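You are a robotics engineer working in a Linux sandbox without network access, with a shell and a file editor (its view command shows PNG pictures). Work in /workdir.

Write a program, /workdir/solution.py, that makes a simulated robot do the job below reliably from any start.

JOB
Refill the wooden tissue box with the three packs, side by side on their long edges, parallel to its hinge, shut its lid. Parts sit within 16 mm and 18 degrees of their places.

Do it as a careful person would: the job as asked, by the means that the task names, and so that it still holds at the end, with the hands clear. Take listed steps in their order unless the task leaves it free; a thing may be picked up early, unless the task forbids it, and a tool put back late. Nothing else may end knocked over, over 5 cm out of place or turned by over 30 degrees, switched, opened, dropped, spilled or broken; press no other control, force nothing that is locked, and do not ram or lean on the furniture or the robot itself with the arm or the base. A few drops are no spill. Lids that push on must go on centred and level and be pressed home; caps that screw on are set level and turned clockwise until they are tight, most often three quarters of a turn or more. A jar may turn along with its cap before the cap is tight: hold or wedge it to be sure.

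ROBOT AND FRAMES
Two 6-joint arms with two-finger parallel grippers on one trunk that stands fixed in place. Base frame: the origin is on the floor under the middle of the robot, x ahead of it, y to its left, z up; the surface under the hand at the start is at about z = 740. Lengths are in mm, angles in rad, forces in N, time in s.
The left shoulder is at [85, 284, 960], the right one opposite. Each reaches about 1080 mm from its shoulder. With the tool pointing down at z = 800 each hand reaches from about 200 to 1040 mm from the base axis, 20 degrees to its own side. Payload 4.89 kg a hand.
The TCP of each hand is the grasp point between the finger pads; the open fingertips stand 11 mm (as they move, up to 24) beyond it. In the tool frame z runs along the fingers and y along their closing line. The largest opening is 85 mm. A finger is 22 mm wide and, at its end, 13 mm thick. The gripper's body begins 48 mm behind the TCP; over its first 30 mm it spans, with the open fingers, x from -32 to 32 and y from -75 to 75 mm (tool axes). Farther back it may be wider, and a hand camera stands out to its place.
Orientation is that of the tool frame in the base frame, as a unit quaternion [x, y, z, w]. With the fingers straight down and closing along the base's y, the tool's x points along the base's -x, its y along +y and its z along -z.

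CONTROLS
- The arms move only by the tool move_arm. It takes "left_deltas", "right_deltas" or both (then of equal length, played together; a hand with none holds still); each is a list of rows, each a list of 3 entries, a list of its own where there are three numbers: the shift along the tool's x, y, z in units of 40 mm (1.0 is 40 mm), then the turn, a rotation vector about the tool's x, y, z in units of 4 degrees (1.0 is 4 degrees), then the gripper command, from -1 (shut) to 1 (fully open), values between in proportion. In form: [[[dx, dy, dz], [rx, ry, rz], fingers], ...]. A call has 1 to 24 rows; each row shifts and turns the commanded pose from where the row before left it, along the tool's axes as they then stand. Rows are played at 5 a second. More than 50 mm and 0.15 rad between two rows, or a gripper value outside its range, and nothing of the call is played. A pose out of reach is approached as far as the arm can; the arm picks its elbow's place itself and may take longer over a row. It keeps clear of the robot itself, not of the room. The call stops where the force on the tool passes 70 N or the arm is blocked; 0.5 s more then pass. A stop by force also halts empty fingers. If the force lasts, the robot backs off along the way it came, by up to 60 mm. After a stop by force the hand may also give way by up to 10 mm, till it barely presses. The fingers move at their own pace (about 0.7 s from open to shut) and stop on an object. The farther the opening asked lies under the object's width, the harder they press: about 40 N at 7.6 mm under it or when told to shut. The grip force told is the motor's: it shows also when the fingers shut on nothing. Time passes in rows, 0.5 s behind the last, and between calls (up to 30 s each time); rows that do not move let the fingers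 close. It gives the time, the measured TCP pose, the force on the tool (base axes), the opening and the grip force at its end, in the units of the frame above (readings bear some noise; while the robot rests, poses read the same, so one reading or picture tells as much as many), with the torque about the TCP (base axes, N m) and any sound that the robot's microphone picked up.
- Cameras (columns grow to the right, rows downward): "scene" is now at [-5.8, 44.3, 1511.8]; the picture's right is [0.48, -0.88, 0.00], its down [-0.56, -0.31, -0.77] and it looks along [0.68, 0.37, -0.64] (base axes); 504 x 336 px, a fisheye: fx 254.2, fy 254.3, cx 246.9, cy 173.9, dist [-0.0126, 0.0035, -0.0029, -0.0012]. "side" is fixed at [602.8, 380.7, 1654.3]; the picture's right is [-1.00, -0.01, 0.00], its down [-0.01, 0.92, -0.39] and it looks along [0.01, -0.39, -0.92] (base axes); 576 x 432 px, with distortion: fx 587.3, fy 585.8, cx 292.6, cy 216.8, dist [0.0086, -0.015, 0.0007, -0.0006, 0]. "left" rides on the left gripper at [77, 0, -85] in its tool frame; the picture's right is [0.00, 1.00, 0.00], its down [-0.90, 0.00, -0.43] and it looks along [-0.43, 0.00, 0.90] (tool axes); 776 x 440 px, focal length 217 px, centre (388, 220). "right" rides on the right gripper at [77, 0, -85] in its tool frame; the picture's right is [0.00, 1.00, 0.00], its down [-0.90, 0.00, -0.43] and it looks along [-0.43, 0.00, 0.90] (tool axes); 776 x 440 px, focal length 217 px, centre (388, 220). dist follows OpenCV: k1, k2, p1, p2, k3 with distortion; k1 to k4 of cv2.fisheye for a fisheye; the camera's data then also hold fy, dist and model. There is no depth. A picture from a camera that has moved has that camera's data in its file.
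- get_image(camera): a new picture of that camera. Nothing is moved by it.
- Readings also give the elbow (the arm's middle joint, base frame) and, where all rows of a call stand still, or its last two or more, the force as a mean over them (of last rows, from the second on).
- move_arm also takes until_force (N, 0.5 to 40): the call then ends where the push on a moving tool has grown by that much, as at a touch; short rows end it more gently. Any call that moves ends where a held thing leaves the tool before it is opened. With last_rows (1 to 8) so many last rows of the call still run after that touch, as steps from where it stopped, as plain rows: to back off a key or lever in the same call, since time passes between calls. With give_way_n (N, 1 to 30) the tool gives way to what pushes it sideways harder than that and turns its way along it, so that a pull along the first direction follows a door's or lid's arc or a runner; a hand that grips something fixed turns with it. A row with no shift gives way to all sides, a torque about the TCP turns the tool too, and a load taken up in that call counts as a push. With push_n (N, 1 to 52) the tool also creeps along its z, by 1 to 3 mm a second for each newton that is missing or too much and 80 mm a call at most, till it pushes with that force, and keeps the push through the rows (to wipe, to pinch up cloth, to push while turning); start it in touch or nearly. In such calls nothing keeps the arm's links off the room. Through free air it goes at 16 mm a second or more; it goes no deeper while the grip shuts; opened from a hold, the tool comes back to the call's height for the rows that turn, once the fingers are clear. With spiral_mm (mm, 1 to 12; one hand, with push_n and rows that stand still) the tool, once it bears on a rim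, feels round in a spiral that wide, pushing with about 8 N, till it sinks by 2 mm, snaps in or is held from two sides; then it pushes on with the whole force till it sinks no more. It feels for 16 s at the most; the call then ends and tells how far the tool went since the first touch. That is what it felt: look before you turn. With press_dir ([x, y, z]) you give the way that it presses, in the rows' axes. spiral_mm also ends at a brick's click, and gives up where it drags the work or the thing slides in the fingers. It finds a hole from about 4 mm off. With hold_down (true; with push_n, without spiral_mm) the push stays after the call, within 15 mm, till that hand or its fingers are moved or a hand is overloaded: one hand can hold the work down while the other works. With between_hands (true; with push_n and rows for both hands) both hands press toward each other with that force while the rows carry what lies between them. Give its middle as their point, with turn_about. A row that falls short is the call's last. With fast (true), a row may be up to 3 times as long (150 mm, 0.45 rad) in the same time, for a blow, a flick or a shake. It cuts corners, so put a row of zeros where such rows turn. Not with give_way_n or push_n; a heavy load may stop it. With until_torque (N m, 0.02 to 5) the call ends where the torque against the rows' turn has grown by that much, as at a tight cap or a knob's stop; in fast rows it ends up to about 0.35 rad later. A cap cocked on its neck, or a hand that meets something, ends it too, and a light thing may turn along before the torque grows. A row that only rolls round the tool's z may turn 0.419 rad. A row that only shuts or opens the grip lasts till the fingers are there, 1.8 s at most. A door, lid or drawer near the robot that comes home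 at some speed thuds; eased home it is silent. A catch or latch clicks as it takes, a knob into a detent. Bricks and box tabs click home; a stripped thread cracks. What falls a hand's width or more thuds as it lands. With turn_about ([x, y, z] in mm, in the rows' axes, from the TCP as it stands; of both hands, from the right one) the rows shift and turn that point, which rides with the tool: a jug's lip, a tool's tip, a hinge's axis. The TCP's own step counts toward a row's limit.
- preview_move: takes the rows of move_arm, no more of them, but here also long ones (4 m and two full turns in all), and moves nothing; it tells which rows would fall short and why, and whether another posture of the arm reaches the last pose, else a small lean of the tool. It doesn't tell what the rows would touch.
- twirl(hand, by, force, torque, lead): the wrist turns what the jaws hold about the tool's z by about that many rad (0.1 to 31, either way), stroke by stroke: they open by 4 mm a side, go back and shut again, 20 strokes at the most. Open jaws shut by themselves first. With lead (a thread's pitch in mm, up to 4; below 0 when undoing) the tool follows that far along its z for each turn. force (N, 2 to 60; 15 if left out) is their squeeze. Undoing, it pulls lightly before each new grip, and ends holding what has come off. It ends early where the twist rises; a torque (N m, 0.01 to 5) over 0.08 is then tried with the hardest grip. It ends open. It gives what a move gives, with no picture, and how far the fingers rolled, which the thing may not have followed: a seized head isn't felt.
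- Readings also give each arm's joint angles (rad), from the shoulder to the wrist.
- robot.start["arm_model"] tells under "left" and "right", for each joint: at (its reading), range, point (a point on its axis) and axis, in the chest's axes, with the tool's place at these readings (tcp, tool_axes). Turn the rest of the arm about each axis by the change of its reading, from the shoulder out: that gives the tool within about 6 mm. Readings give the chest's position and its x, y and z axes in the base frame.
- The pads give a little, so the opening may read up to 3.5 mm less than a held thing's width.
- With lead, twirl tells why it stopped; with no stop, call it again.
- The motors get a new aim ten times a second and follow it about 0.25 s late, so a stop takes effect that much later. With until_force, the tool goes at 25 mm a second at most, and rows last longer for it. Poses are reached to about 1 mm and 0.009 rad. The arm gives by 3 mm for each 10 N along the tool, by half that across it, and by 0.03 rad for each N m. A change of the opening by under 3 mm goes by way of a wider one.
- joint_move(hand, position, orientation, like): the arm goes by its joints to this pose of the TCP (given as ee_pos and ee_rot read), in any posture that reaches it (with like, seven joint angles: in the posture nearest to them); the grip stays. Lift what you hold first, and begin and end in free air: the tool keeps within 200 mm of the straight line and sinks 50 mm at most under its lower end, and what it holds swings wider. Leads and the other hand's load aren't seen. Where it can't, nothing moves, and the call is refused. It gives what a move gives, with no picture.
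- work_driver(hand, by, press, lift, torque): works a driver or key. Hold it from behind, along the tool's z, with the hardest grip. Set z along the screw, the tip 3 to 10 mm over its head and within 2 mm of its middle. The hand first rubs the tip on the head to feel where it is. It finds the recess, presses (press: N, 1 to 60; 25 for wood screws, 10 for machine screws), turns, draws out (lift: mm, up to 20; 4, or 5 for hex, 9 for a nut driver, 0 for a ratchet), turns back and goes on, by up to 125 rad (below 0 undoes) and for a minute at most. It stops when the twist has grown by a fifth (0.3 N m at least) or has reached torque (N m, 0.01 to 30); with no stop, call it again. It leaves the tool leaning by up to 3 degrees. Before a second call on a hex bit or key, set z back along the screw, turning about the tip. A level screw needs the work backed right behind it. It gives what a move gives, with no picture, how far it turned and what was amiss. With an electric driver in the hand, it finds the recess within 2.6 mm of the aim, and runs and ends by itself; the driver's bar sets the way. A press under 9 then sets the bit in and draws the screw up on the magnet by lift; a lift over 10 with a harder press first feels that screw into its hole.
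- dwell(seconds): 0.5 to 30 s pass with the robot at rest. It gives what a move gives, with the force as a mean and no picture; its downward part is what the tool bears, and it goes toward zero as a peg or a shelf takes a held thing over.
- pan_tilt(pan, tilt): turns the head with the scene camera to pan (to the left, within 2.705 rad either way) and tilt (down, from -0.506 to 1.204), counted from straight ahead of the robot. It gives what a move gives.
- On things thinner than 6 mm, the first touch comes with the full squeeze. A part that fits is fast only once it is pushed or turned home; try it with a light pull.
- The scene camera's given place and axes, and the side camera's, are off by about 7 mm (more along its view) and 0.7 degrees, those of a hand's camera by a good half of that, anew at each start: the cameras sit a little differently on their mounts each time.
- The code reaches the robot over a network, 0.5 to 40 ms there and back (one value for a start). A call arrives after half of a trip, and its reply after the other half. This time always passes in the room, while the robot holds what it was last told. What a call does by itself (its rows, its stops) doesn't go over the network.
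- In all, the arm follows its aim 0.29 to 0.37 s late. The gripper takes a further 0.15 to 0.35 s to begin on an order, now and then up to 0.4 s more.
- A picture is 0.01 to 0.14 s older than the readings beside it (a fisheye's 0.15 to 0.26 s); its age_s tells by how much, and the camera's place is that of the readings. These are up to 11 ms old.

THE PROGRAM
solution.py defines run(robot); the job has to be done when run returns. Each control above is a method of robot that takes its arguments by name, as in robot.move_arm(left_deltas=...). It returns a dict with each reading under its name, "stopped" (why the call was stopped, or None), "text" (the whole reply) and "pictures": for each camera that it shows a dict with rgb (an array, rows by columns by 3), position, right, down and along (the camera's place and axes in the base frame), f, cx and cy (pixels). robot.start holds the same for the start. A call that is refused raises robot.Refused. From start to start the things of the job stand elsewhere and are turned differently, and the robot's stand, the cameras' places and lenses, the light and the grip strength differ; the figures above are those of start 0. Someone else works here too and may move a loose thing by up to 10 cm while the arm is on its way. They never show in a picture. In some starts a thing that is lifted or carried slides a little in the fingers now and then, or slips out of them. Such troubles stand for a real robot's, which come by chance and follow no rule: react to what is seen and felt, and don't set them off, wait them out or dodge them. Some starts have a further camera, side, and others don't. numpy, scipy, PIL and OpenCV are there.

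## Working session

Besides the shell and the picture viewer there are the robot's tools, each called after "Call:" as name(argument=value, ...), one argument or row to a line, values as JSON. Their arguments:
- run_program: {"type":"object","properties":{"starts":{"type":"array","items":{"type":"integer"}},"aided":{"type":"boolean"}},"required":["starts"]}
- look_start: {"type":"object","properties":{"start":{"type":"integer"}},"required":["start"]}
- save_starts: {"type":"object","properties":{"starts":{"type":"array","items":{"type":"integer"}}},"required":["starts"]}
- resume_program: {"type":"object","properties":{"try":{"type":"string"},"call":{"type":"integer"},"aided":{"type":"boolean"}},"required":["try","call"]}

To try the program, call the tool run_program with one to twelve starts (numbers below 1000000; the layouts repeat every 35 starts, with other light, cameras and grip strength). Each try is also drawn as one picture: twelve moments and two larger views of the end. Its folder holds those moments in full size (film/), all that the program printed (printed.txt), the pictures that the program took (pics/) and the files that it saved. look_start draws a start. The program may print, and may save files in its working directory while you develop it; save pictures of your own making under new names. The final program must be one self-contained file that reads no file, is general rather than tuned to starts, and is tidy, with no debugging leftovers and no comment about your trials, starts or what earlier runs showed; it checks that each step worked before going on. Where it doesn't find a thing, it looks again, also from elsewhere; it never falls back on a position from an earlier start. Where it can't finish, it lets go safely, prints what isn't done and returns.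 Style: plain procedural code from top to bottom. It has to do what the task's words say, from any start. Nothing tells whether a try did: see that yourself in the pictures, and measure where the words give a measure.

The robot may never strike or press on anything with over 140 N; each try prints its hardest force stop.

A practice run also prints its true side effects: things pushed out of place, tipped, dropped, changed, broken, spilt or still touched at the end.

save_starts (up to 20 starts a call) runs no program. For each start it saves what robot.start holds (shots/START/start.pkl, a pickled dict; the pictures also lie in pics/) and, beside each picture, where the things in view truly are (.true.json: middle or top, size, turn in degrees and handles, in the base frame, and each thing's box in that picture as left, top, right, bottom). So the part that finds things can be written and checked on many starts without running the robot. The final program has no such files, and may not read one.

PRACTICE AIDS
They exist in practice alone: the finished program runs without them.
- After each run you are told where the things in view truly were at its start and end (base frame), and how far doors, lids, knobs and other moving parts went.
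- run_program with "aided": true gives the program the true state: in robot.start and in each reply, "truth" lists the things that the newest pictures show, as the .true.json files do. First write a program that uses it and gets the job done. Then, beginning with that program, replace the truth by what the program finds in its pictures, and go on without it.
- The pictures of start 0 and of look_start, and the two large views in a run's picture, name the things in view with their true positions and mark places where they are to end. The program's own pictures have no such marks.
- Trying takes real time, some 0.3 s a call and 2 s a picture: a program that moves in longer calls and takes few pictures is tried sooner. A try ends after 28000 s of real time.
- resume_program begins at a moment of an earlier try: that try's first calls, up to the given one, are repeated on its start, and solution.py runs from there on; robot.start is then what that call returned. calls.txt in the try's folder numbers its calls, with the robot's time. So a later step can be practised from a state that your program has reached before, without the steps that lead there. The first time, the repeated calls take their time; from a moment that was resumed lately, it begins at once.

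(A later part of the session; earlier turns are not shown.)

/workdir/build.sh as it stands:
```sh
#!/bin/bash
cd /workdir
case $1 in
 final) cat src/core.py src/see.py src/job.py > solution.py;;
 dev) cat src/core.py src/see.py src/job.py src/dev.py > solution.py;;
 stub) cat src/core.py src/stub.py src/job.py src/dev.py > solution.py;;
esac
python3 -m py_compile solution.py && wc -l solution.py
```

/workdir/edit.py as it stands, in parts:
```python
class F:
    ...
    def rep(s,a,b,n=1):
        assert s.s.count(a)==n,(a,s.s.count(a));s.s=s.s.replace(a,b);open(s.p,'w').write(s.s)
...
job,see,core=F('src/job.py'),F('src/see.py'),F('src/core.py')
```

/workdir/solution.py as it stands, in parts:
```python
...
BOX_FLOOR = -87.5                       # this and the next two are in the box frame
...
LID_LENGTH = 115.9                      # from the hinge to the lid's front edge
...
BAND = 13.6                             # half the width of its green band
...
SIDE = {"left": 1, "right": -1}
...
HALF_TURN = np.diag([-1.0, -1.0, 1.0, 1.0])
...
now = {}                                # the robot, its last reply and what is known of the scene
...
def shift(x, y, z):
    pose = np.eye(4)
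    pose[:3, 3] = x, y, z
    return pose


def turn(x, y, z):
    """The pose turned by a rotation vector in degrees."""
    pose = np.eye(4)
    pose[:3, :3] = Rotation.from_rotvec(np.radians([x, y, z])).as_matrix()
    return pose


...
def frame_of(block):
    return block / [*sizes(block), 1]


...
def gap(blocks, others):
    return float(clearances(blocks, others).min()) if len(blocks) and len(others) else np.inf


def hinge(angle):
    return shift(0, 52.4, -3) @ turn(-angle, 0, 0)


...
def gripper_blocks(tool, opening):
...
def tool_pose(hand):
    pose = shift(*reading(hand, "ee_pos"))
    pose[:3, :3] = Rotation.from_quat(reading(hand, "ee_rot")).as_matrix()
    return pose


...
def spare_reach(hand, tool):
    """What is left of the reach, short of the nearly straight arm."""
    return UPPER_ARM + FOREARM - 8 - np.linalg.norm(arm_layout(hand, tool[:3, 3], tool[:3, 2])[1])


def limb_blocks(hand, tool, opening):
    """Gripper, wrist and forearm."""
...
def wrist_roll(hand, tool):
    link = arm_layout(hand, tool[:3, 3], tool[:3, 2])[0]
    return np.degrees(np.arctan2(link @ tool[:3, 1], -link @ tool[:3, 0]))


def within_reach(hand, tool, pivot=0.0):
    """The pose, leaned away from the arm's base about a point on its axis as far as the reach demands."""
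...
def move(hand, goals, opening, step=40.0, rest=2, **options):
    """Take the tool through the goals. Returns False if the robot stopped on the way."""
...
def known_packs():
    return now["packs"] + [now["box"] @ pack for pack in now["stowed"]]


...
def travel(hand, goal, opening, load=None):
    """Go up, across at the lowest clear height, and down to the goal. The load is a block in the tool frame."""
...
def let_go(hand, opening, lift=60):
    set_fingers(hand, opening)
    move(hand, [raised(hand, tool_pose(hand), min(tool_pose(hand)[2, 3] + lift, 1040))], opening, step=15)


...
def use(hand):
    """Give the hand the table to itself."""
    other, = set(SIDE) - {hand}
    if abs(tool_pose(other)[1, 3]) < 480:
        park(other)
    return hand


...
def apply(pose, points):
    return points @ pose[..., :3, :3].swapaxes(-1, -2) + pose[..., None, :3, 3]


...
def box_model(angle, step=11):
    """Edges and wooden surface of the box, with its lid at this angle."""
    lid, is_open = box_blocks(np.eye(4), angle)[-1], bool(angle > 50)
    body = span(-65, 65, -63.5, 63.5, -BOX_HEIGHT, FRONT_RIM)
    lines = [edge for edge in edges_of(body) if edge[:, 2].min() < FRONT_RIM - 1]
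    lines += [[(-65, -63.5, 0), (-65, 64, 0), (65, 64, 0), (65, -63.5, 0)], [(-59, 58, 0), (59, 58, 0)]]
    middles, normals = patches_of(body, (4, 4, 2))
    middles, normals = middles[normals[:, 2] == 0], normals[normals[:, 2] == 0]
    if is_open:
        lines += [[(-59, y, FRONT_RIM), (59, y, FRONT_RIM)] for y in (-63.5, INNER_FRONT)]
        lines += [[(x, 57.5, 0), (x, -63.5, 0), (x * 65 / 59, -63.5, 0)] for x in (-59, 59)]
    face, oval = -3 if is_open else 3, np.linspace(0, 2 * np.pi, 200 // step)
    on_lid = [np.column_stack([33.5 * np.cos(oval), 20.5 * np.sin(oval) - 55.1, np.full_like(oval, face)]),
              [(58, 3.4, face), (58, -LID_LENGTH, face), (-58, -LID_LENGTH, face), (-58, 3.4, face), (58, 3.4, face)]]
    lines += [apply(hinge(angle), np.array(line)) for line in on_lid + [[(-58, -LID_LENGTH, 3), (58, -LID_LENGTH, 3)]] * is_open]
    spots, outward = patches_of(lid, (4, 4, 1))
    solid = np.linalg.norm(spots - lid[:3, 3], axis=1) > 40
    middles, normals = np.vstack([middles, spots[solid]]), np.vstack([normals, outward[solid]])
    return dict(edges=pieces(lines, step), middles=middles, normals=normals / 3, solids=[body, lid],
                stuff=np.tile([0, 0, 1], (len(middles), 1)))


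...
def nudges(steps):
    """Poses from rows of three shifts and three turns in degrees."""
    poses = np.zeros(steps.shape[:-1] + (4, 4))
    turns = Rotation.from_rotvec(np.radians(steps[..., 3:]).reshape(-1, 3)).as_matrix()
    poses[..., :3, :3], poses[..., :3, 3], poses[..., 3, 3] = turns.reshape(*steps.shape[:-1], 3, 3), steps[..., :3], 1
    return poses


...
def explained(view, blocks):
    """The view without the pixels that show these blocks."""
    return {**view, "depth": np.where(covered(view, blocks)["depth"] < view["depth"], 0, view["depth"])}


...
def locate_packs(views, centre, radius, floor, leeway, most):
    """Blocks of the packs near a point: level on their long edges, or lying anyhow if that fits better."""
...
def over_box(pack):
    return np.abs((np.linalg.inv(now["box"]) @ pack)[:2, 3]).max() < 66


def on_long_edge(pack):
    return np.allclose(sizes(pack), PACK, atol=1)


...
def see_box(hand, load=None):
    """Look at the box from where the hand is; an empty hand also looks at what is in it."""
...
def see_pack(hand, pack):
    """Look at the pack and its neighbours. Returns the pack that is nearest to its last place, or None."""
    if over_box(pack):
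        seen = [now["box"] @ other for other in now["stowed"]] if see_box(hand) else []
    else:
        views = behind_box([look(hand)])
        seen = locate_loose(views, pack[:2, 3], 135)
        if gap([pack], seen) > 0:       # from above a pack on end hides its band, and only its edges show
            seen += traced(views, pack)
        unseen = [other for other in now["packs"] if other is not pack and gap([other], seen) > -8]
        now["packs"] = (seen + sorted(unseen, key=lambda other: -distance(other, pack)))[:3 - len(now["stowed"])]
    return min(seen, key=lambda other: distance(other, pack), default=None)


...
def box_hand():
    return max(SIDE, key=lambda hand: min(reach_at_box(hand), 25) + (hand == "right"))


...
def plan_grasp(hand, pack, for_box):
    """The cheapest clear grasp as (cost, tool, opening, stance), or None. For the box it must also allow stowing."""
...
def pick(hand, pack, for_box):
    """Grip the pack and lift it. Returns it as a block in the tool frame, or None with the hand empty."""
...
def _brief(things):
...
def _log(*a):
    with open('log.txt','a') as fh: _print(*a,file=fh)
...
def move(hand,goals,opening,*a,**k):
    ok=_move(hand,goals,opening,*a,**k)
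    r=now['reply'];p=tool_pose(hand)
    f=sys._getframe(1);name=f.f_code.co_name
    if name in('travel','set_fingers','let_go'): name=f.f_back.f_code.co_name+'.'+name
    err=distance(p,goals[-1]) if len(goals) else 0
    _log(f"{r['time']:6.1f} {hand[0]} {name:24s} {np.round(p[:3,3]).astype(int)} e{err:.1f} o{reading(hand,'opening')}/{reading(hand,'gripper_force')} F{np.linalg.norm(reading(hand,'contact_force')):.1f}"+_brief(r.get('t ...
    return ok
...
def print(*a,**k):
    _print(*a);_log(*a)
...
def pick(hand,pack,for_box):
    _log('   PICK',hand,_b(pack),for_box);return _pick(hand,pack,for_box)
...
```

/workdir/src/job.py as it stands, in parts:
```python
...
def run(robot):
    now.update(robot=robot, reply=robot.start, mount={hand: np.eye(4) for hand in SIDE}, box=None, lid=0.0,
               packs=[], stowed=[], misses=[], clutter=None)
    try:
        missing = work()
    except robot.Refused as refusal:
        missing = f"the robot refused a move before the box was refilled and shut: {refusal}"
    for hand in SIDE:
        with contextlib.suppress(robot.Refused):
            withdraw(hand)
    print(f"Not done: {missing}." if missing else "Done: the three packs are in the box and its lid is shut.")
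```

```bash
cd /workdir && cat src/dev.py && cat ev.sh lg.sh && ./lg.sh 041_start131 0 400 | tail -50 | cut -c1-220
```

```text
import pickle, sys, time
def _brief(things):
    out='';box=None
    for t in things:
        if t['name']=='wooden tissue box':
            out+=f" box({t['centre'][0]:.0f},{t['centre'][1]:.0f},{t['centre'][2]:.0f},{t['yaw']:.0f},t{t['tilt']})";box=shift(*t['centre'][:2],832)@turn(0,0,t['yaw']);yaw=t['yaw']
        if t['name']=='tissue box lid': out+=f" lid {t['now']}"
    for t in things:
        if t['name']=='tissue pack':
            c=None if box is None else (np.linalg.inv(box)@[*t['centre'],1])[:3]
            if c is not None and max(abs(c[:2]))<70: out+=f" in({c[0]:.0f},{c[1]:.0f},{t['centre'][2]:.0f},{(t['yaw']-yaw+90)%180-90:.0f},t{t['tilt']})"
            else: out+=f" p({t['centre'][0]:.0f},{t['centre'][1]:.0f},{t['centre'][2]:.0f},{t['yaw']:.0f},t{t['tilt']})"
    return out
def _log(*a):
    with open('log.txt','a') as fh: _print(*a,file=fh)
_move=move
def move(hand,goals,opening,*a,**k):
    ok=_move(hand,goals,opening,*a,**k)
    r=now['reply'];p=tool_pose(hand)
    f=sys._getframe(1);name=f.f_code.co_name
    if name in('travel','set_fingers','let_go'): name=f.f_back.f_code.co_name+'.'+name
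    err=distance(p,goals[-1]) if len(goals) else 0
    _log(f"{r['time']:6.1f} {hand[0]} {name:24s} {np.round(p[:3,3]).astype(int)} e{err:.1f} o{reading(hand,'opening')}/{reading(hand,'gripper_force')} F{np.linalg.norm(reading(hand,'contact_force')):.1f}"+_brief(r.get('truth',[])),'' if ok else 'STOP '+r['stopped'][11:70],r.get('heard',''))
    return ok
_print=print
def print(*a,**k):
    _print(*a);_log(*a)
class _Robot:
    def __init__(s,r): s.r=r
    def __getattr__(s,n): return getattr(s.r,n)
    def get_image(s,camera):
        r=s.r.get_image(camera=camera);now['n']=now.get('n',0)+1
        f=sys._getframe(2);tag=f.f_code.co_name
        if tag.startswith('<'): tag=f.f_back.f_code.co_name
        pic=dict(r['pictures'][camera]);pic['rgb']=cv2.imencode('.png',pic['rgb'])[1]
        now['truth']=r.get('truth',[])
        pickle.dump(dict(pic=pic,truth=r.get('truth'),hand=camera,tool=tool_pose(camera),opening=reading(camera,'opening'),tag=tag,load=f.f_locals.get('load'),pack=f.f_locals.get('pack'),
            state={k:now[k] for k in('box','lid','packs','stowed','mount')}),open(f'v{now["n"]:03d}_{tag}.pkl','wb'))
        return r
def _b(b,frame=None):
    F=frame_of(b);return f"({b[0,3]:.0f},{b[1,3]:.0f},{b[2,3]:.0f},{(np.degrees(np.arctan2(F[1,0],F[0,0]))+90)%180-90:.0f},t{np.degrees(np.arccos(min(1,abs(F[2,2])))):.0f},h{2*sizes(b)[2]:.0f})"
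def _err(b):
    T=[t for t in now.get('truth',[]) if t['name']=='tissue pack']
    if not T: return ''
    e=min(np.linalg.norm(b[:3,3]-t['centre']) for t in T);return f" e{e:.1f}"+(' ERR' if e>4.5 else '')
def _wrap(name):
    g=globals()[name]
    def w(*a,**k):
        t=time.process_time();r=g(*a,**k);t=time.process_time()-t
        if name=='see_load': s=_b(r)+f" overlap {overlap(r):.1f}"+_err(tool_pose(a[0])@r)
        elif name=='see_pack': s='NONE' if r is None else _b(r)+_err(r)+' all '+' '.join(map(_b,now['packs']))
        else:
            s=f"{r} "+('' if now['box'] is None else _b(now['box'])[:-8]+f") lid {now['lid']} in "+' '.join(map(_b,now['stowed'])))
            for x in now.get('truth',[]):
                if x['name']=='wooden tissue box' and now['box'] is not None:
                    e=np.linalg.norm(now['box'][:2,3]-x['centre'][:2]);s+=f" e{e:.1f}"+(' ERR' if e>3.5 else '')
            if name=='survey': s+=' loose '+' '.join(map(_b,now['packs']))
        _log(f"   v{now['n']} {name} {t:.0f}s",s);return r
    globals()[name]=w
for _n in('see_load','see_pack','see_box','survey'): _wrap(_n)
_pick=pick
def pick(hand,pack,for_box):
    _log('   PICK',hand,_b(pack),for_box);return _pick(hand,pack,for_box)
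_run=run
def run(robot):
    _run(_Robot(robot))
#!/bin/bash
# events of runs: ev.sh 023[_start61]
for d in runs/$1*; do echo "== $d $(tail -1 $d/printed.txt | cut -c1-100)"; grep -h "ERR\|NONE\|see_box [0-9]*s False\|left the tool\|DROPPED\|survey [0-9]\|PICK.*False\|draw_forward.let\|nudge.let\|STOP" $d/log.txt | grep -v "raise_lid.*left the tool\|deliberate\|v4 survey.*loose ([^)]*) ([^)]*) ([^)]*)$" | sed -E 's/  */ /g; s/,t0//g; /DROPPED/!s/ p\([^)]*\)//g; s/ box\([^)]*\) lid 104.0//; s/STOP row.*changed.*/STOP/; s/STOP.*left the.*/SLIP/' | cut -c1-${W:-150} | head -${H:-12}; done
#!/bin/bash
# lg.sh dir [from to] ; drops outside packs unless P=1
if [ -n "$P" ]; then X='s/xxx//'; else X='s/ p([^)]*)//g'; fi
sed "$X; s/  */ /g; s/,t0//g; s/(right hand): //; s/(left hand): //; s/np.float64//g" runs/$1/log.txt | awk -v a=${2:-0} -v b=${3:-99999} '{if($1+0>0) t=$1+0} t>=a && t<=b' | cut -c1-${W:-170}
 184.2 r push_home [ 830 -207 807] e0.3 o0.0/25.8 F0.9 box(831,-208,786,16) lid 104.0 in(-2,40,781,0) 
 186.2 r let_go.set_fingers [ 830 -207 807] e0.0 o0.0/25.6 F0.7 box(831,-208,786,16) lid 104.0 in(-2,40,781,0) 
 188.7 r push_home.let_go [ 830 -209 898] e2.3 o0.0/25.8 F0.9 box(831,-208,786,16) lid 104.0 in(-2,40,781,0) 
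 193.6 r approach_box.travel [ 847 -265 974] e0.7 o60.2/0.1 F0.6 box(831,-208,786,16) lid 104.0 in(-2,40,781,0) 
 v13 see_box 4s True (830,-209,832,1) lid 104.0 in (-2,40,-51,-0,h73) e0.9
 PICK right (877,106,779,76,t1,h73) True
 221.3 r approach_pack.travel [862 76 888] e4.8 o41.1/0.1 F1.0 box(831,-208,786,16) lid 104.0 in(-2,40,781,0) 
 v14 see_pack 4s (875,106,778,77,h73) e3.2 all (942,89,778,75,h73) (875,106,778,77,h73)
 227.1 r pick [869 83 851] e2.9 o50.4/0.1 F0.2 box(831,-208,786,16) lid 104.0 in(-2,40,781,0) 
 229.7 r pick [872 94 816] e3.1 o50.4/0.0 F0.9 box(831,-208,786,16) lid 104.0 in(-2,40,781,0) 
 232.2 r pick.set_fingers [872 94 816] e0.0 o32.2/32.5 F1.1 box(831,-208,786,16) lid 104.0 in(-2,40,781,0) 
 234.5 r pick [872 95 920] e2.3 o32.2/31.9 F1.0 box(831,-208,786,16) lid 104.0 in(-2,40,781,0) 
 v15 see_load 1s (2,-0,44,-0,t22,h73) overlap 16.0 e1.3
 DROPPED box(831,-208,786,16) lid 104.0 in(-2,40,781,1) in(-5,-29,838,-13,t36)
 242.6 r carry_to_box.travel [ 820 -231 930] e2.8 o22.8/0.1 F0.9 box(831,-208,786,16) lid 104.0 in(-2,40,781,1) in(-5,-29,838,-13,t36) STOP ): deliberate drop 
 245.1 r approach_box.travel [ 848 -264 972] e2.8 o60.0/0.1 F0.7 box(831,-208,786,16) lid 104.0 in(-2,40,781,1) in(-5,-29,838,-13,t36) 
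 v16 see_box 8s True (831,-209,832,1) lid 104.0 in (-3,-28,2,-14,t37,h73) (-2,41,-51,-0,h73) e0.7
 PICK right (836,-236,834,2,t37,h73) True
 256.3 r approach_pack.travel [ 868 -221 943] e1.6 o60.0/0.0 F0.2 box(831,-208,786,16) lid 104.0 in(-2,40,781,1) in(-5,-29,838,-13,t36) 
 v17 see_box 8s True (831,-208,832,1) lid 104.0 in (-4,-29,3,-14,t37,h73) (-2,40,-51,1,h73) e0.2
 v17 see_pack 8s (835,-237,835,2,t37,h73) e2.8 all (942,89,778,75,h73)
 265.5 r pick [ 857 -226 916] e5.8 o60.0/0.1 F0.8 box(831,-208,786,16) lid 104.0 in(-2,40,781,1) in(-5,-29,838,-13,t36) 
 268.4 r pick [ 847 -233 875] e2.1 o60.0/0.1 F1.2 box(831,-208,786,16) lid 104.0 in(-2,40,781,1) in(-5,-29,838,-13,t36) 
 270.9 r pick.set_fingers [ 847 -233 875] e0.0 o32.1/26.8 F1.5 box(831,-208,786,16) lid 104.0 in(-2,40,781,1) in(-5,-30,838,-13,t36) 
 273.2 r pick [ 847 -232 976] e1.3 o32.1/26.2 F0.5 box(831,-208,786,16) lid 104.0 in(-2,40,781,1) in(-2,-29,938,-13,t32) 
 v18 see_load 1s (-1,1,41,-1,t18,h73) overlap 19.9 e1.6
 DROPPED box(831,-208,786,16) lid 104.0 in(-2,40,781,1) in(21,-26,798,28,t90)
 278.7 r carry_to_box.travel [ 826 -233 928] e3.2 o22.8/0.1 F0.5 box(831,-208,786,16) lid 104.0 in(-2,40,781,1) in(21,-26,798,28,t90) STOP ): deliberate drop 
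 281.2 r approach_box.travel [ 845 -263 975] e2.9 o59.8/0.0 F0.2 box(831,-208,786,16) lid 104.0 in(-2,40,781,1) in(21,-26,798,28,t90) 
 v19 see_box 4s True (831,-208,832,1) lid 104.0 in (21,-25,-34,0,h106) (-2,41,-51,1,h73) e0.7
 PICK right (858,-227,798,17,h106) False
 290.3 r approach_pack.travel [ 776 -252 888] e2.4 o59.8/0.0 F0.5 box(831,-208,786,16) lid 104.0 in(-2,40,781,1) in(21,-26,798,28,t90) 
 v20 see_box 2s True (829,-209,832,1) lid 104.0 in e1.9
 v20 see_pack 2s NONE
 296.8 r approach_box.travel [ 846 -264 973] e2.7 o59.8/0.1 F1.5 box(831,-208,786,16) lid 104.0 in(-2,40,781,1) in(21,-26,798,28,t90) 
 v21 see_box 3s True (831,-209,832,1) lid 104.0 in (21,-26,-36,0,t1,h106) (-2,40,-51,-0,h73) e0.6
 302.0 r approach_box.travel [ 847 -265 975] e0.8 o59.8/0.0 F0.6 box(831,-208,786,16) lid 104.0 in(-2,40,781,1) in(21,-26,798,28,t90) 
 v22 see_box 3s True (830,-208,832,1) lid 104.0 in (22,-26,-37,-0,t1,h106) (-2,40,-51,0,h73) e0.7
 307.9 r survey.travel [ 778 -153 1028] e4.2 o84.6/0.1 F0.3 box(831,-208,786,16) lid 104.0 in(-2,40,781,1) in(21,-26,798,28,t90) 
 311.5 l survey.travel [ 780 227 1030] e3.2 o85.3/0.1 F0.8 box(831,-208,786,16) lid 104.0 in(-2,40,781,1) in(21,-26,798,28,t90) 
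 v24 survey 6s True (830,-209,832,1) lid 104.0 in (22,-26,-37,-0,t1,h106) (-2,40,-51,0,h73) e1.4 loose (937,87,778,76,h73)
 320.7 l park.travel [ 522 522 1028] e3.5 o85.3/0.1 F0.5 box(831,-208,786,16) lid 104.0 in(-2,40,781,1) in(21,-26,798,28,t90) 
 324.1 r approach_box.travel [ 849 -263 972] e3.5 o60.4/0.0 F1.1 box(831,-208,786,16) lid 104.0 in(-2,40,781,1) in(21,-26,798,28,t90) 
 v25 see_box 5s True (831,-209,832,1) lid 104.0 in (22,-26,-38,-0,t1,h106) (-2,40,-51,0,h73) e0.7
 332.2 r survey.travel [ 778 -148 1033] e3.6 o84.9/0.0 F1.3 box(831,-208,786,16) lid 104.0 in(-2,40,781,1) in(21,-26,798,28,t90) 
 335.7 l survey.travel [ 780 229 1030] e0.7 o85.3/0.2 F0.6 box(831,-208,786,16) lid 104.0 in(-2,40,781,1) in(21,-26,798,28,t90) 
 v27 survey 9s True (830,-209,832,1) lid 104.0 in (22,-26,-38,-0,t1,h106) (-2,40,-51,0,h73) e1.0 loose (937,87,779,76,h73)
 348.8 l park.travel [ 520 518 1032] e3.2 o85.3/0.0 F0.5 box(831,-208,786,16) lid 104.0 in(-2,40,781,1) in(21,-26,798,28,t90) 
 352.8 r park.travel [ 521 -521 1030] e1.7 o84.9/0.1 F0.5 box(831,-208,786,16) in(-2,40,781,1) in(21,-26,798,28,t90) 
Not done: 1 of 3 packs are in place and the job is not finished: no further pack could be found and gripped.
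```

```bash
cd /workdir && export OMP_NUM_THREADS=1 OPENBLAS_NUM_THREADS=1 && cat t30.py && ls runs/041_start131/*.pkl | tail -10
```

```text
exec(open('off.py').read())
ims=[]
for f in sys.argv[1:]:
    d=get(f);v=look(d['hand']);old=[now['box']@p for p in now['stowed']]
    ok=see_box(d['hand']);print(f,ok,[np.round(six(frame_of(p))) for p in now['stowed']])
    views=behind_box([v])
    for p in old:
        m=pack_model(sizes(p));(pose,),_=search(scorer(views,m),frame_of(p)[None],[3,3,3,3,3,3],[3,2,1.4,FINE,FINE])
        print('  refit',six(np.linalg.inv(frame_of(p))@pose),np.round(quality(views,m,pose),2),round(pack_quality(views,m,pose),2))
    ims.append(draw(v,[(pack_model(sizes(p)),frame_of(now['box']@p),(0,0,255)) for p in now['stowed']],(188,588,40,340),2))
tile(ims,2)
runs/041_start131/v018_see_load.pkl
runs/041_start131/v019_see_box.pkl
runs/041_start131/v020_see_box.pkl
runs/041_start131/v021_see_box.pkl
runs/041_start131/v022_see_box.pkl
runs/041_start131/v023_survey.pkl
runs/041_start131/v024_survey.pkl
runs/041_start131/v025_see_box.pkl
runs/041_start131/v026_survey.pkl
runs/041_start131/v027_survey.pkl
```

```bash
cd /workdir && export OMP_NUM_THREADS=1 OPENBLAS_NUM_THREADS=1 && cat off.py | head -60 && python3 t30.py runs/041_start131/v020_see_box.pkl runs/041_start131/v021_see_box.pkl
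```

```text
"""offline harness"""
import pickle,glob,time,sys,json
exec(open('/workdir/src/core.py').read()+open('/workdir/src/see.py').read())
np.set_printoptions(suppress=True,linewidth=200,precision=1)
class Fake:
    pics={}
    def get_image(self,camera): return {'pictures':self.pics}
now.update(robot=Fake(),reply={},box=None,lid=0.,packs=[],stowed=[],mount={h:np.eye(4) for h in SIDE})
def feed(d):
    h=d['hand'];Fake.pics[h]=d['pic']
    now['reply'].update({h+'_ee_pos':d['tool'][:3,3],h+'_ee_rot':Rotation.from_matrix(d['tool'][:3,:3]).as_quat(),h+'_opening':d['opening']})
    return h
def shot(k):
    d=pickle.load(open(f'/workdir/shots/{k}/start.pkl','rb'));Fake.pics=d['pictures'];now['reply']=d
    now.update(box=None,lid=0.,packs=[],stowed=[],mount={h:np.eye(4) for h in SIDE})
def true_things(things):
    box=None;lid=None;packs=[]
    for t in things:
        if t['name']=='wooden tissue box': box=shift(*t['centre'][:2],832)@turn(0,0,t['yaw'])
        if t['name']=='tissue box lid': lid=t['now']
        if t['name']=='tissue pack': packs.append(t)
    return box,lid,packs
def six(p): return np.r_[p[:3,3],Rotation.from_matrix(p[:3,:3]).as_rotvec(degrees=True)]
def draw(view,items,crop=None,z=2):
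    im=cv2.resize(view['rgb'][...,::-1].astype(np.uint8),None,fx=z,fy=z,interpolation=cv2.INTER_CUBIC)
    for model,pose,col in items:
        free=in_sight(view,pose[None],model['edges'].mean(1),model['solids'])[1][0]
        for e in model['edges'][free]:
            p=((project(view['lens']@pose,e)+.5)*z-.5)*16
            cv2.line(im,tuple(map(int,p[0])),tuple(map(int,(p[0]+p[1]*1.5)/2.5)),col,1,cv2.LINE_AA,4)
    return im if crop is None else im[crop[2]*z:crop[3]*z,crop[0]*z:crop[1]*z]
def tile(ims,n,name='pics/a.png'):
    ims=list(ims)
    while len(ims)%n: ims.append(ims[0]*0)
    cv2.imwrite('/workdir/'+name,np.vstack([np.hstack(ims[i:i+n]) for i in range(0,len(ims),n)]))
def get(f):
    """load 'run/vNNN' with its state"""
    d=pickle.load(open(glob.glob('/workdir/runs/'+f+'*.pkl')[0],'rb'))
    if d['pic']['rgb'].ndim<3: d['pic']['rgb']=cv2.imdecode(d['pic']['rgb'],1)
    feed(d);now.update(d['state']);return dTraceback (most recent call last):
  File "/workdir/t30.py", line 4, in <module>
    d=get(f);v=look(d['hand']);old=[now['box']@p for p in now['stowed']]
  File "<string>", line 38, in get
IndexError: list index out of range
```

View /workdir/pics/a.png

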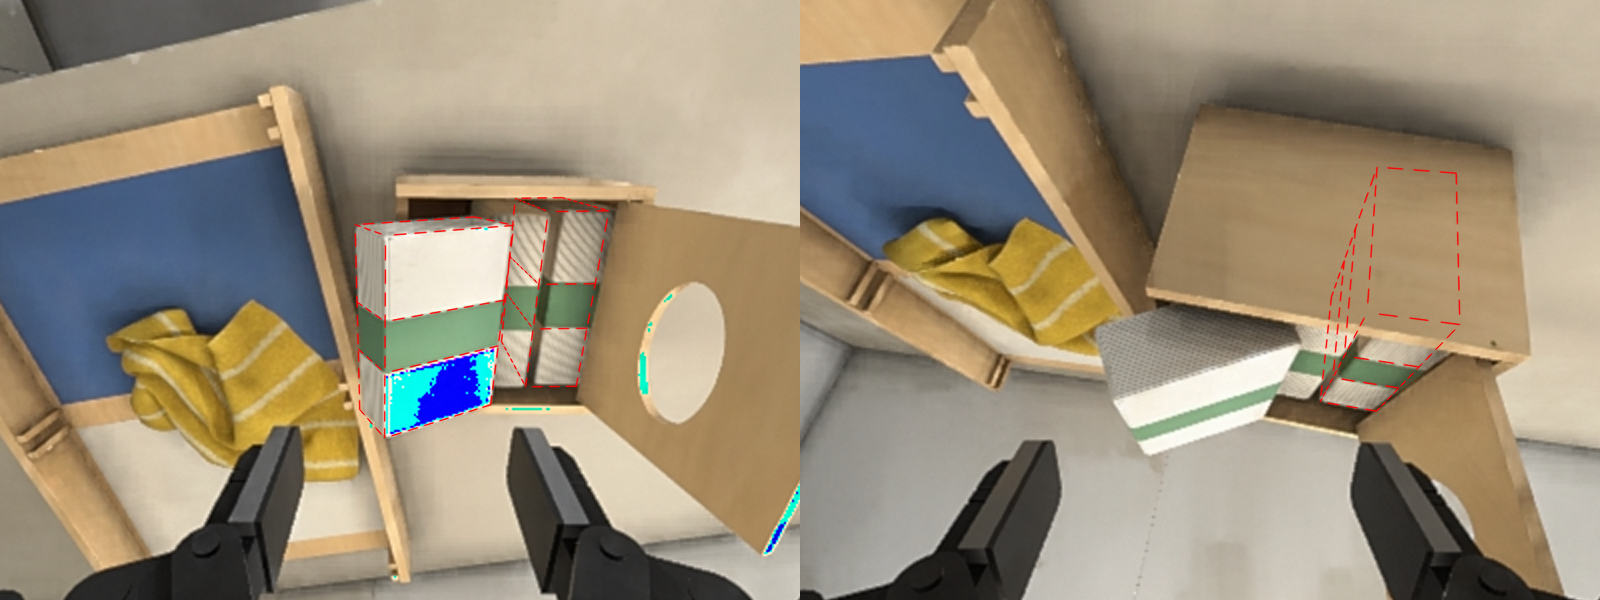

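```bash
cd /workdir && export OMP_NUM_THREADS=1 OPENBLAS_NUM_THREADS=1 && python3 t30.py 041_start131/v020 041_start131/v021
```

```text
041_start131/v020 True []
  refit [-1.   0.8 -0.2 -0.2 -0.3  0.4] [ 1.1 -0. ] 1.1
  refit [ 4.4 -0.5 -3.1 -8.6 -3.2 -0.1] [ 0.5 -0.3] 0.0
041_start131/v021 True [array([ 21., -26., -36.,  -1.,   0.,   0.]), array([ -2.,  40., -51.,   0.,   0.,  -0.])]
```

View /workdir/pics/a.png

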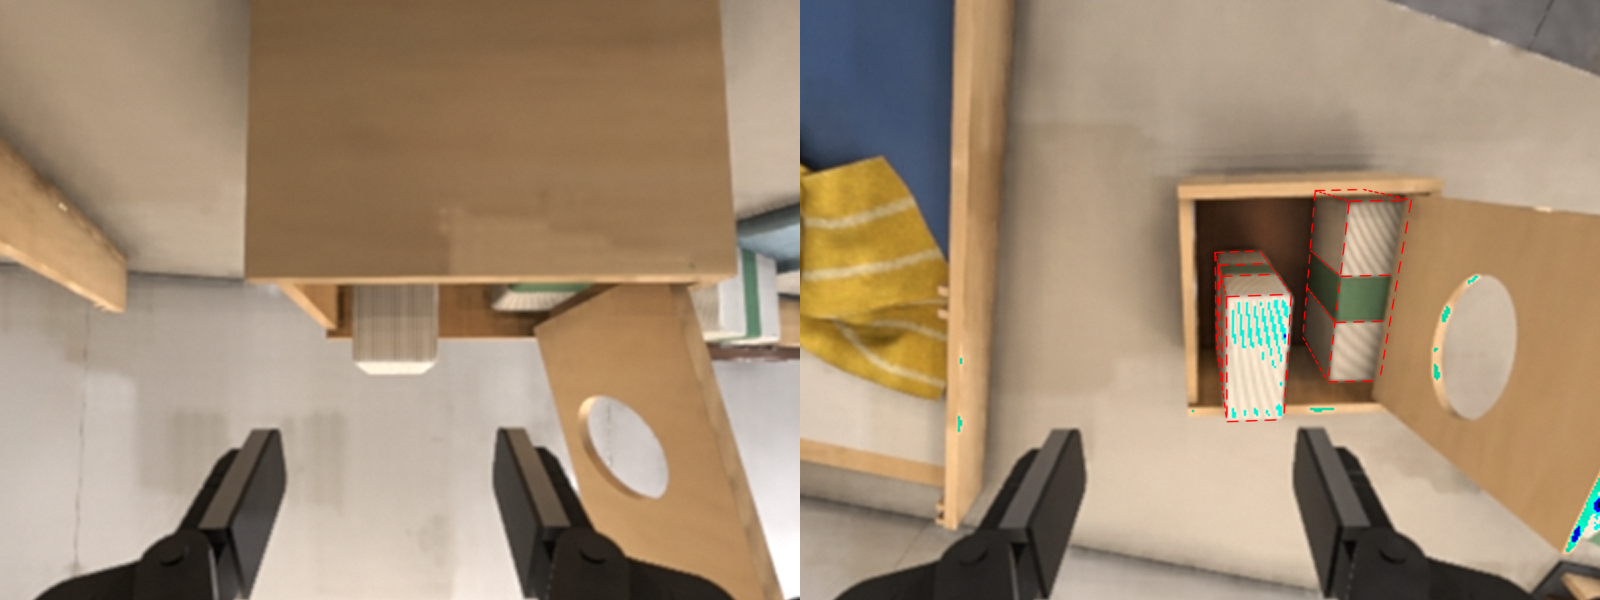

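```bash
cd /workdir && for r in 041_start135 041_start138 040_start123; do echo == $r; grep -B4 -A1 DROPPED runs/$r/log.txt | sed 's/ p([^)]*)//g; s/  */ /g; s/,t0//g' | cut -c1-190; done; cat src/x_drop2.py; echo; grep -h "left the tool" runs/0[1-3]*/log.txt | grep -v raise_lid | sed 's/ p([^)]*)//g; s/  */ /g; s/,t0//g; s/STOP.*//; s/box([^)]*) lid 104.0//' | cut -c1-170
```

```text
== 041_start135
 136.1 r pick [827 -38 813] e0.6 o60.4/0.0 F0.8 box(845,-182,786,-160) lid 104.0 
 138.6 r pick.set_fingers [827 -38 813] e0.0 o32.2/44.3 F1.0 box(845,-182,786,-160) lid 104.0 
 140.6 r pick [826 -38 914] e1.4 o32.2/43.7 F0.8 box(845,-182,786,-160) lid 104.0 
 v12 see_load 1s (-0,-0,37,0,h73) overlap 22.9 e0.8
 DROPPED box(845,-182,786,-160) lid 104.0 in(5,0,761,1,t90)
 145.6 r carry_to_box.travel [ 838 -164 923] e1.9 o22.8/0.1 F0.5 box(845,-182,786,-160) lid 104.0 in(5,0,761,1,t90) STOP ): deliberate drop 
== 041_start138
 90.4 r pick [731 -4 812] e1.6 o60.5/0.1 F0.7 box(843,-139,786,-152) lid 104.0 
 92.8 r pick.set_fingers [731 -4 813] e0.0 o32.1/24.6 F0.9 box(843,-139,786,-152) lid 104.0 
 95.0 r pick [732 -4 912] e2.0 o32.1/24.6 F0.5 box(843,-139,786,-152) lid 104.0 
 v9 see_load 1s (-1,0,36,0,t1,h73) overlap 23.4 e0.6
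 DROPPED box(843,-139,786,-152) lid 104.0 in(0,18,761,0,t90)
 101.0 r carry_to_box.travel [ 831 -124 921] e4.5 o22.8/0.1 F0.6 box(843,-139,786,-152) lid 104.0 in(0,18,761,0,t90) STOP ): deliberate drop 
== 040_start123
 94.6 l pick [714 260 815] e2.0 o60.4/0.2 F0.7 box(772,-45,786,-32) lid 104.0 
 97.1 l pick.set_fingers [714 260 815] e0.0 o32.0/34.7 F0.5 box(772,-45,786,-32) lid 104.0 
 99.2 l pick [713 259 913] e1.8 o32.0/34.2 F1.1 box(772,-45,786,-32) lid 104.0 
 v9 see_load 1s (-1,1,38,-1,t1,h73) overlap 21.4 e1.1
 DROPPED box(772,-45,786,-32) lid 104.0 in(1,-22,781,-1)
 106.3 l carry_to_box.travel [760 -62 926] e1.8 o22.7/0.1 F0.4 box(772,-45,786,-32) lid 104.0 in(1,-22,781,-1) STOP ): deliberate drop 
--
 279.9 l pick [827 130 819] e1.6 o60.3/0.2 F0.4 box(772,-45,786,-32) lid 104.0 in(-2,40,781,0) 
 282.4 l pick.set_fingers [827 130 819] e0.0 o31.9/34.5 F1.2 box(772,-45,786,-32) lid 104.0 in(-2,40,781,0) 
 284.5 l pick [826 132 918] e2.6 o31.9/34.6 F0.8 box(772,-45,786,-32) lid 104.0 in(-2,40,781,0) 
 v20 see_load 1s (28,0,38,-0,t1,h73) overlap 21.3 e0.8
 DROPPED box(772,-45,786,-32) lid 104.0 in(-2,40,781,0) in(-2,-19,761,0,t90)
 291.7 l carry_to_box.travel [ 787 -78 1032] e104.7 o22.7/0.0 F1.3 box(772,-45,786,-32) lid 104.0 in(-2,40,781,0) in(-2,-19,761,0,t90) STOP ): deliberate drop 

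import inspect
_X=dict(drops=0,rng=None)
def _move_arm(s,**k):
    key=[x for x in k if x.endswith('_deltas')][0];rows=k[key];hand=key[:-7]
    if _X['rng'] is None: _X['rng']=np.random.default_rng(int(s.r.start['pictures']['scene']['rgb'].sum()))
    held=reading(hand,'gripper_force')>8 and reading(hand,'opening')>25 and abs((rows[0][2]+1)*42.5-23)<1
    f=sys._getframe();names=[]
    while f: names.append(f.f_code.co_name);f=f.f_back
    if not(held and 'carry_to_box' in names and 6<len(rows)<24 and _X['drops']<min(4,1+2*len(now['stowed'])) and _X['rng'].random()<(0.4,0.7,0.9,1)[len(now['stowed'])]): return s.r.move_arm(**k)
    n=max(0,len(rows)-int(_X['rng'].integers(3,10)));_X['drops']+=1
    new=(rows[:n]+[[r[0],r[1],37/42.5-1] for r in (rows[n:]+[[STILL,STILL,0]]*4)[:4]])[-24:]
    s.r.move_arm(**{key:new});r=s.r.move_arm(**{key:[[STILL,STILL,23/42.5-1]]*5})
    _log('   DROPPED',_brief(r.get('truth',[])))
    return {**r,'stopped':'row 0 (test): deliberate drop'}
_Robot.move_arm=_move_arm

 122.2 r carry_to_box.travel [ 864 -165 963] e24.1 o22.8/0.2 F1.5  in(-2,-33,781,-4) in(0,21,781,1) 
 233.0 r lower_onto [ 737 -104 866] e1.1 o63.9/0.0 F1.0  in(-2,36,781,0) in(-2,4,781,0) 
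 472.3 r pick [951 -98 909] e5.9 o22.6/0.2 F0.8  in(3,4,781,0) in(1,37,781,0) 
 85.2 r carry_to_box.travel [ 836 -182 925] e1.3 o22.8/0.0 F1.1  in(-1,-19,781,0) 
 83.6 r stow [ 774 -103 883] e45.1 o22.8/0.1 F0.3  in(2,-20,781,0) 
 305.4 r pick [700 -31 943] e2.6 o23.2/0.2 F1.3  in(-1,1,781,1) in(1,41,781,0) 
 288.2 r pick [ 702 -185 918] e0.9 o22.7/0.0 F1.0  in(-1,-19,781,-1) 
 84.0 r carry_to_box.travel [ 705 -201 956] e48.1 o26.0/0.1 F1.2  
 294.0 r carry_to_box.travel [781 -11 932] e178.6 o26.1/0.0 F0.6  in(-1,8,781,0) in(-1,41,781,0) 
 246.3 l carry_to_box.travel [876 -22 937] e158.3 o25.9/0.0 F1.0  in(-2,39,781,1) in(-1,4,781,0) 
 394.4 r pick [761 114 914] e2.4 o22.8/0.0 F1.1  in(-6,42,781,0) in(-0,5,781,0) 
 437.5 r pick [762 112 912] e1.2 o22.6/0.1 F0.8  in(-6,42,781,0) in(-0,5,781,0) 
 520.9 r set_down.travel [877 -40 990] e84.5 o20.9/0.1 F1.0  in(3,7,781,0) in(3,41,781,1) 
 228.9 r carry_to_box.travel [ 798 -118 926] e18.0 o22.7/0.0 F1.6  in(0,41,781,0) 
 307.6 r pick [694 142 862] e3.0 o63.7/0.0 F0.7  in(0,39,781,0) in(-1,6,781,0) 
 120.9 r stow [ 863 -109 851] e13.3 o26.1/0.0 F1.1  in(-1,-19,781,1) 
 199.3 r pick [ 863 -109 918] e1.3 o23.0/0.1 F0.5  in(-3,-21,781,1) 
```

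```bash
cd /workdir && cat edit.py && cp src/job.py src/job_041.py && cp src/see.py src/see_041.py && cp src/core.py src/core_041.py && ./build.sh final && awk 'length>120 {print FILENAME": "FNR": "length": "$0}' src/core.py src/see.py src/job.py; python3 -m pyflakes solution.py 2>&1 | head; python3 - <<'E'
import re,ast
s=open('/workdir/solution.py').read()
t=ast.parse(s)
names=[n.name for n in t.body if isinstance(n,ast.FunctionDef)]+[x.id for n in t.body if isinstance(n,ast.Assign) for tg in n.targets for x in ast.walk(tg) if isinstance(x,ast.Name)]
used=[n.id for n in ast.walk(t) if isinstance(n,ast.Name) and isinstance(n.ctx,ast.Load)]
print([n for n in names if n not in used])
for f in t.body:
    if isinstance(f,ast.FunctionDef):
        st={n.id for n in ast.walk(f) if isinstance(n,ast.Name) and isinstance(n.ctx,ast.Store)}|{a.arg for a in f.args.args}
        ld={n.id for n in ast.walk(f) if isinstance(n,ast.Name) and isinstance(n.ctx,ast.Load)}
        if st-ld-{'_'}: print(f.name,st-ld-{'_'})
        sh=st&set(names)
        if sh: print('shadow',f.name,sh)
E
```

```text
class F:
    def __init__(s,p): s.p=p;s.s=open(p).read()
    def rep(s,a,b,n=1):
        assert s.s.count(a)==n,(a,s.s.count(a));s.s=s.s.replace(a,b);open(s.p,'w').write(s.s)
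    def between(s,a,b,new):
        i=s.s.index(a);j=s.s.index(b,i) if b else len(s.s);s.s=s.s[:i]+new+s.s[j:];open(s.p,'w').write(s.s)
job,see,core=F('src/job.py'),F('src/see.py'),F('src/core.py')
1352 solution.py
src/core.py: 71: 122:     block[:3, :3] = np.column_stack([(end - start) / 2 + radius * along, radius * level, radius * np.cross(along, level)])
src/see.py: 114: 123:     return dict(edges=edges, sides=np.trunc(1.001 * edges.mean(1) / half), middles=middles, normals=normals, solids=[body],
src/see.py: 132: 129:     lines += [apply(hinge(angle), np.array(line)) for line in on_lid + [[(-58, -LID_LENGTH, 3), (58, -LID_LENGTH, 3)]] * is_open]
src/see.py: 367: 130:     poses = nudges(np.column_stack([random.choice(spots, count), random.uniform(0, 180, (count, 1)) * [0, 0, 1]])) @ nudges(tilts)
src/see.py: 391: 124:     return [tumbled] + locate_packs([explained(view, [tumbled]) for view in views], centre, radius, floor, leeway, most - 1)
src/job.py: 297: 121:     grips = [grip for grip in grips if min(spare_reach(hand, shift(0, 0, 40) @ grip), spare_reach(hand, way @ grip)) >= 0
src/job.py: 322: 121:                 and gap(gripper_blocks(start, 0), [pack]) > 2 and gap([shift(*45 * course[:3, 1]) @ pack], others) > -3):
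src/job.py: 424: 126:     costs = np.interp(bare, [0, 24, 60], [1200, 40, 0]) + np.linalg.norm(poses[:, :3, 3] - tool_pose(hand)[:3, 3], axis=1) / 4
python3.13: No module named pyflakes
['run']
```

```bash
cd /workdir && python3 - <<'E'
exec(open('edit.py').read())
core.rep("""    block[:3, :3] = np.column_stack([(end - start) / 2 + radius * along, radius * level, radius * np.cross(along, level)])
""","""    block[:3, :3] = radius * np.column_stack([along, level, np.cross(along, level)])
    block[:3, 0] += (end - start) / 2
""")
see.rep("""    return dict(edges=edges, sides=np.trunc(1.001 * edges.mean(1) / half), middles=middles, normals=normals, solids=[body],
                stuff=np.eye(3)[np.where(np.abs(middles[:, long]) < BAND, 0, 1)])
""","""    return dict(edges=edges, sides=np.trunc(1.001 * edges.mean(1) / half), middles=middles, normals=normals,
                solids=[body], stuff=np.eye(3)[np.where(np.abs(middles[:, long]) < BAND, 0, 1)])
""")
see.rep("""    lines += [apply(hinge(angle), np.array(line)) for line in on_lid + [[(-58, -LID_LENGTH, 3), (58, -LID_LENGTH, 3)]] * is_open]
""","""    if is_open:
        on_lid.append([(-58, -LID_LENGTH, 3), (58, -LID_LENGTH, 3)])
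    lines += [apply(hinge(angle), np.array(line)) for line in on_lid]
""")
see.rep("""    poses = nudges(np.column_stack([random.choice(spots, count), random.uniform(0, 180, (count, 1)) * [0, 0, 1]])) @ nudges(tilts)
""","""    places, headings = random.choice(spots, count), random.uniform(0, 180, (count, 1)) * [0, 0, 1]
    poses = nudges(np.column_stack([places, headings])) @ nudges(tilts)
""")
see.rep("""    return [tumbled] + locate_packs([explained(view, [tumbled]) for view in views], centre, radius, floor, leeway, most - 1)
""","""    views = [explained(view, [tumbled]) for view in views]
    return [tumbled] + locate_packs(views, centre, radius, floor, leeway, most - 1)
""")
see.rep("""    if over_box(pack):
        seen = [now["box"] @ other for other in now["stowed"]] if see_box(hand) else []
""","""    if over_box(pack):
        from_above = now["stowed"]
        if not see_box(hand):
            return None
        now["stowed"] = max(now["stowed"], from_above, key=len)     # from low down the walls hide what is inside
        seen = [now["box"] @ other for other in now["stowed"]]
""")
job.rep("""    grips = [grip for grip in grips if min(spare_reach(hand, shift(0, 0, 40) @ grip), spare_reach(hand, way @ grip)) >= 0
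             and abs(wrist_roll(hand, grip)) < 150 and gap(limb_blocks(hand, grip, 20), known_packs() + [box[-1]]) > 3
""","""    grips = [grip for grip in grips if abs(wrist_roll(hand, grip)) < 150
             and min(spare_reach(hand, shift(0, 0, 40) @ grip), spare_reach(hand, way @ grip)) >= 0
             and gap(limb_blocks(hand, grip, 20), known_packs() + [box[-1]]) > 3
""")
job.rep("""                and gap(gripper_blocks(start, 0), [pack]) > 2 and gap([shift(*45 * course[:3, 1]) @ pack], others) > -3):
""","""                and gap(gripper_blocks(start, 0), [pack]) > 2
                and gap([shift(*45 * course[:3, 1]) @ pack], others) > -3):
""")
job.rep("""    costs = np.interp(bare, [0, 24, 60], [1200, 40, 0]) + np.linalg.norm(poses[:, :3, 3] - tool_pose(hand)[:3, 3], axis=1) / 4
""","""    away = np.linalg.norm(poses[:, :3, 3] - tool_pose(hand)[:3, 3], axis=1)
    costs = np.interp(bare, [0, 24, 60], [1200, 40, 0]) + away / 4
""")
job.rep("""    except robot.Refused as refusal:
        missing = f"the robot refused a move before the box was refilled and shut: {refusal}"
""","""    except Exception as error:      # whatever ends the work, the hands must still let go and come clear
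        missing = f"the work broke off before the box was refilled and shut, with {error!r}"
""")
E
./build.sh dev && cat src/x_drop2.py >> solution.py && python3 -m py_compile solution.py; grep -n "^def plan_grasp" -A3 src/job.py | head -5
```

```text
1432 solution.py
196:def plan_grasp(hand, pack, for_box):
197-    """The cheapest clear grasp as (cost, tool, opening, stance), or None. For the box it must also allow stowing."""
198-    others, best = obstacles(without=pack) + [span(0, 2000, -1000, 1000, 0, TABLE + 2)], None
199-    stances = [stance(pack, z) for z in range(3) if abs(frame_of(pack)[2, z]) > 0.35]
```

```bash
cd /workdir && cat > src/x_onend.py <<'E'

_once=[0]
_old=move_a_pack
def move_a_pack():
    global grasp_options
    if _once[0] or len(now['stowed'])!=1: return _old()
    _once[0]=1
    g=grasp_options
    grasp_options=lambda pack,for_box: [(abs(roll), end*41, end*42, roll, 28) for end in (1,-1) for roll in (0,6,-6)] if on_long_edge(pack) else []
    plans=[(plan[0]+50*(hand!=box_hand()),i,hand) for i,p in enumerate(now['packs']) for hand in SIDE if (plan:=plan_grasp(hand,p,False))]
    load=None
    if plans:
        _,i,hand=min(plans)
        load=pick(use(hand),now['packs'][i],False)
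    grasp_options=g
    if load is None: return True
    load=min((load@turn(0,a,0) for a in (90,-90)),key=lambda t:t[2,2])
    hold=np.linalg.inv(frame_of(load))
    options=[now['box']@shift(0,-25,BOX_FLOOR+53+25)@f@hold for f in (np.eye(4),HALF_TURN)]
    tool=max(options,key=lambda t: min(60,spare_reach(hand,t))-10*max(0,abs(wrist_roll(hand,t))-150))
    travel(hand,within_reach(hand,shift(0,0,90)@tool),23,load);move(hand,[tool],23,step=5,until_force=4);let_go(hand,50,80)
    _log('   DROPPED',_brief(now['reply'].get('truth',[])))
    return True
E
./build.sh dev && cat src/x_onend.py >> solution.py && python3 -m py_compile solution.py
```

```text
1432 solution.py
```

Call:
run_program(
  starts=[131,135,138,123],
  aided=true,
)

```text
start 131: the program ran to its end; ended at 492 s after 148 calls; force stops 0; side effects: none; picture: runs/042_start131/film.png
truly, at the start (base frame, mm): wooden tissue box middle [833.0, -208.0, 786.0], turned 16.0 degrees; tissue pack middle [719.0, -6.0, 776.0], turned -64.0 degrees; tissue pack middle [875.0, 104.0, 780.0], turned -104.0 degrees; tissue pack middle [939.0, 88.0, 780.0], turned -104.0 degrees; tissue box lid middle [834.0, -212.0, 829.0], turned to -0.0 degrees (shut 0.0, open 104.0); blue stock tray middle [875.0, 104.0, 748.0], turned -104.0 degrees; red checked tea towel middle [840.0, 438.0, 759.0]
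truly, at the end (base frame, mm): wooden tissue box middle [829.0, -198.0, 786.0], turned 16.0 degrees; tissue pack middle [819.0, -159.0, 781.0], turned 16.0 degrees; tissue pack middle [828.0, -195.0, 781.0], turned 15.0 degrees; tissue pack middle [838.0, -232.0, 781.0], turned -166.0 degrees; red checked tea towel middle [840.0, 438.0, 759.0]
truly, parts that move: tissue box lid turns from 0 (shut) to 104 (open) degrees: -0 at the start, -0 to 104 on the way, -0 at the end
Done: the three packs are in the box and its lid is shut.

start 135: the program ran to its end; ended at 457 s after 149 calls; force stops 0; side effects: none; picture: runs/042_start135/film.png
truly, at the start (base frame, mm): wooden tissue box middle [791.0, -190.0, 786.0], turned -161.0 degrees; tissue pack middle [764.0, 139.0, 780.0], turned -84.0 degrees; tissue pack middle [827.0, -38.0, 776.0], turned 4.0 degrees; tissue pack middle [983.0, -29.0, 776.0], turned 103.0 degrees; tissue box lid middle [790.0, -186.0, 829.0], turned to -0.0 degrees (shut 0.0, open 104.0)
truly, at the end (base frame, mm): wooden tissue box middle [796.0, -200.0, 786.0], turned -160.0 degrees; tissue pack middle [798.0, -204.0, 781.0], turned 21.0 degrees; tissue pack middle [810.0, -238.0, 781.0], turned 20.0 degrees; tissue pack middle [784.0, -167.0, 781.0], turned 20.0 degrees; red checked tea towel middle [790.0, 488.0, 759.0]; yellow dish cloth middle [846.0, -464.0, 762.0]; bamboo linen crate middle [850.0, -490.0, 765.0], turned -90.0 degrees
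truly, parts that move: tissue box lid turns from 0 (shut) to 104 (open) degrees: -0 at the start, -0 to 104 on the way, -0 at the end
Done: the three packs are in the box and its lid is shut.

start 138: the program ran to its end; ended at 436 s after 145 calls; force stops 0; side effects: none; picture: runs/042_start138/film.png
truly, at the start (base frame, mm): wooden tissue box middle [841.0, -139.0, 786.0], turned -153.0 degrees; tissue pack middle [732.0, -4.0, 776.0], turned 15.0 degrees; tissue pack middle [812.0, 165.0, 780.0], turned -95.0 degrees; tissue pack middle [878.0, 160.0, 780.0], turned -95.0 degrees; blue stock tray middle [812.0, 165.0, 748.0], turned -95.0 degrees; tissue box lid middle [839.0, -135.0, 829.0], turned to -0.0 degrees (shut 0.0, open 104.0); red checked tea towel middle [790.0, 488.0, 759.0]; yellow dish cloth middle [846.0, -464.0, 762.0]
truly, at the end (base frame, mm): wooden tissue box middle [845.0, -141.0, 786.0], turned -152.0 degrees; tissue pack middle [864.0, -175.0, 781.0], turned 28.0 degrees; tissue pack middle [848.0, -147.0, 781.0], turned 28.0 degrees; tissue pack middle [827.0, -114.0, 781.0], turned -153.0 degrees; red checked tea towel middle [790.0, 488.0, 759.0]; yellow dish cloth middle [846.0, -464.0, 762.0]; bamboo linen crate middle [850.0, -490.0, 765.0], turned -90.0 degrees
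truly, parts that move: tissue box lid turns from 0 (shut) to 104 (open) degrees: -0 at the start, -0 to 104 on the way, -0 at the end
Done: the three packs are in the box and its lid is shut.

start 123: the program ran to its end; ended at 438 s after 143 calls; force stops 0; side effects: none; picture: runs/042_start123/film.png
truly, at the start (base frame, mm): wooden tissue box middle [773.0, -47.0, 786.0], turned -32.0 degrees; tissue pack middle [714.0, 259.0, 776.0], turned -15.0 degrees; tissue pack middle [829.0, 158.0, 780.0], turned 84.0 degrees; tissue pack middle [881.0, 197.0, 776.0], turned -93.0 degrees; tissue box lid middle [770.0, -51.0, 829.0], turned to -0.0 degrees (shut 0.0, open 104.0)
truly, at the end (base frame, mm): wooden tissue box middle [712.0, -35.0, 786.0], turned -26.0 degrees; tissue pack middle [731.0, 0.0, 781.0], turned -26.0 degrees; tissue pack middle [697.0, -68.0, 781.0], turned 154.0 degrees; tissue pack middle [714.0, -31.0, 781.0], turned -26.0 degrees; red checked tea towel middle [740.0, 538.0, 759.0]; yellow dish cloth middle [796.0, -414.0, 762.0]; bamboo linen crate middle [800.0, -440.0, 765.0], turned -90.0 degrees
truly, parts that move: tissue box lid turns from 0 (shut) to 104 (open) degrees: -0 at the start, -0 to 104 on the way, -0 at the end
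Done: the three packs are in the box and its lid is shut.
```

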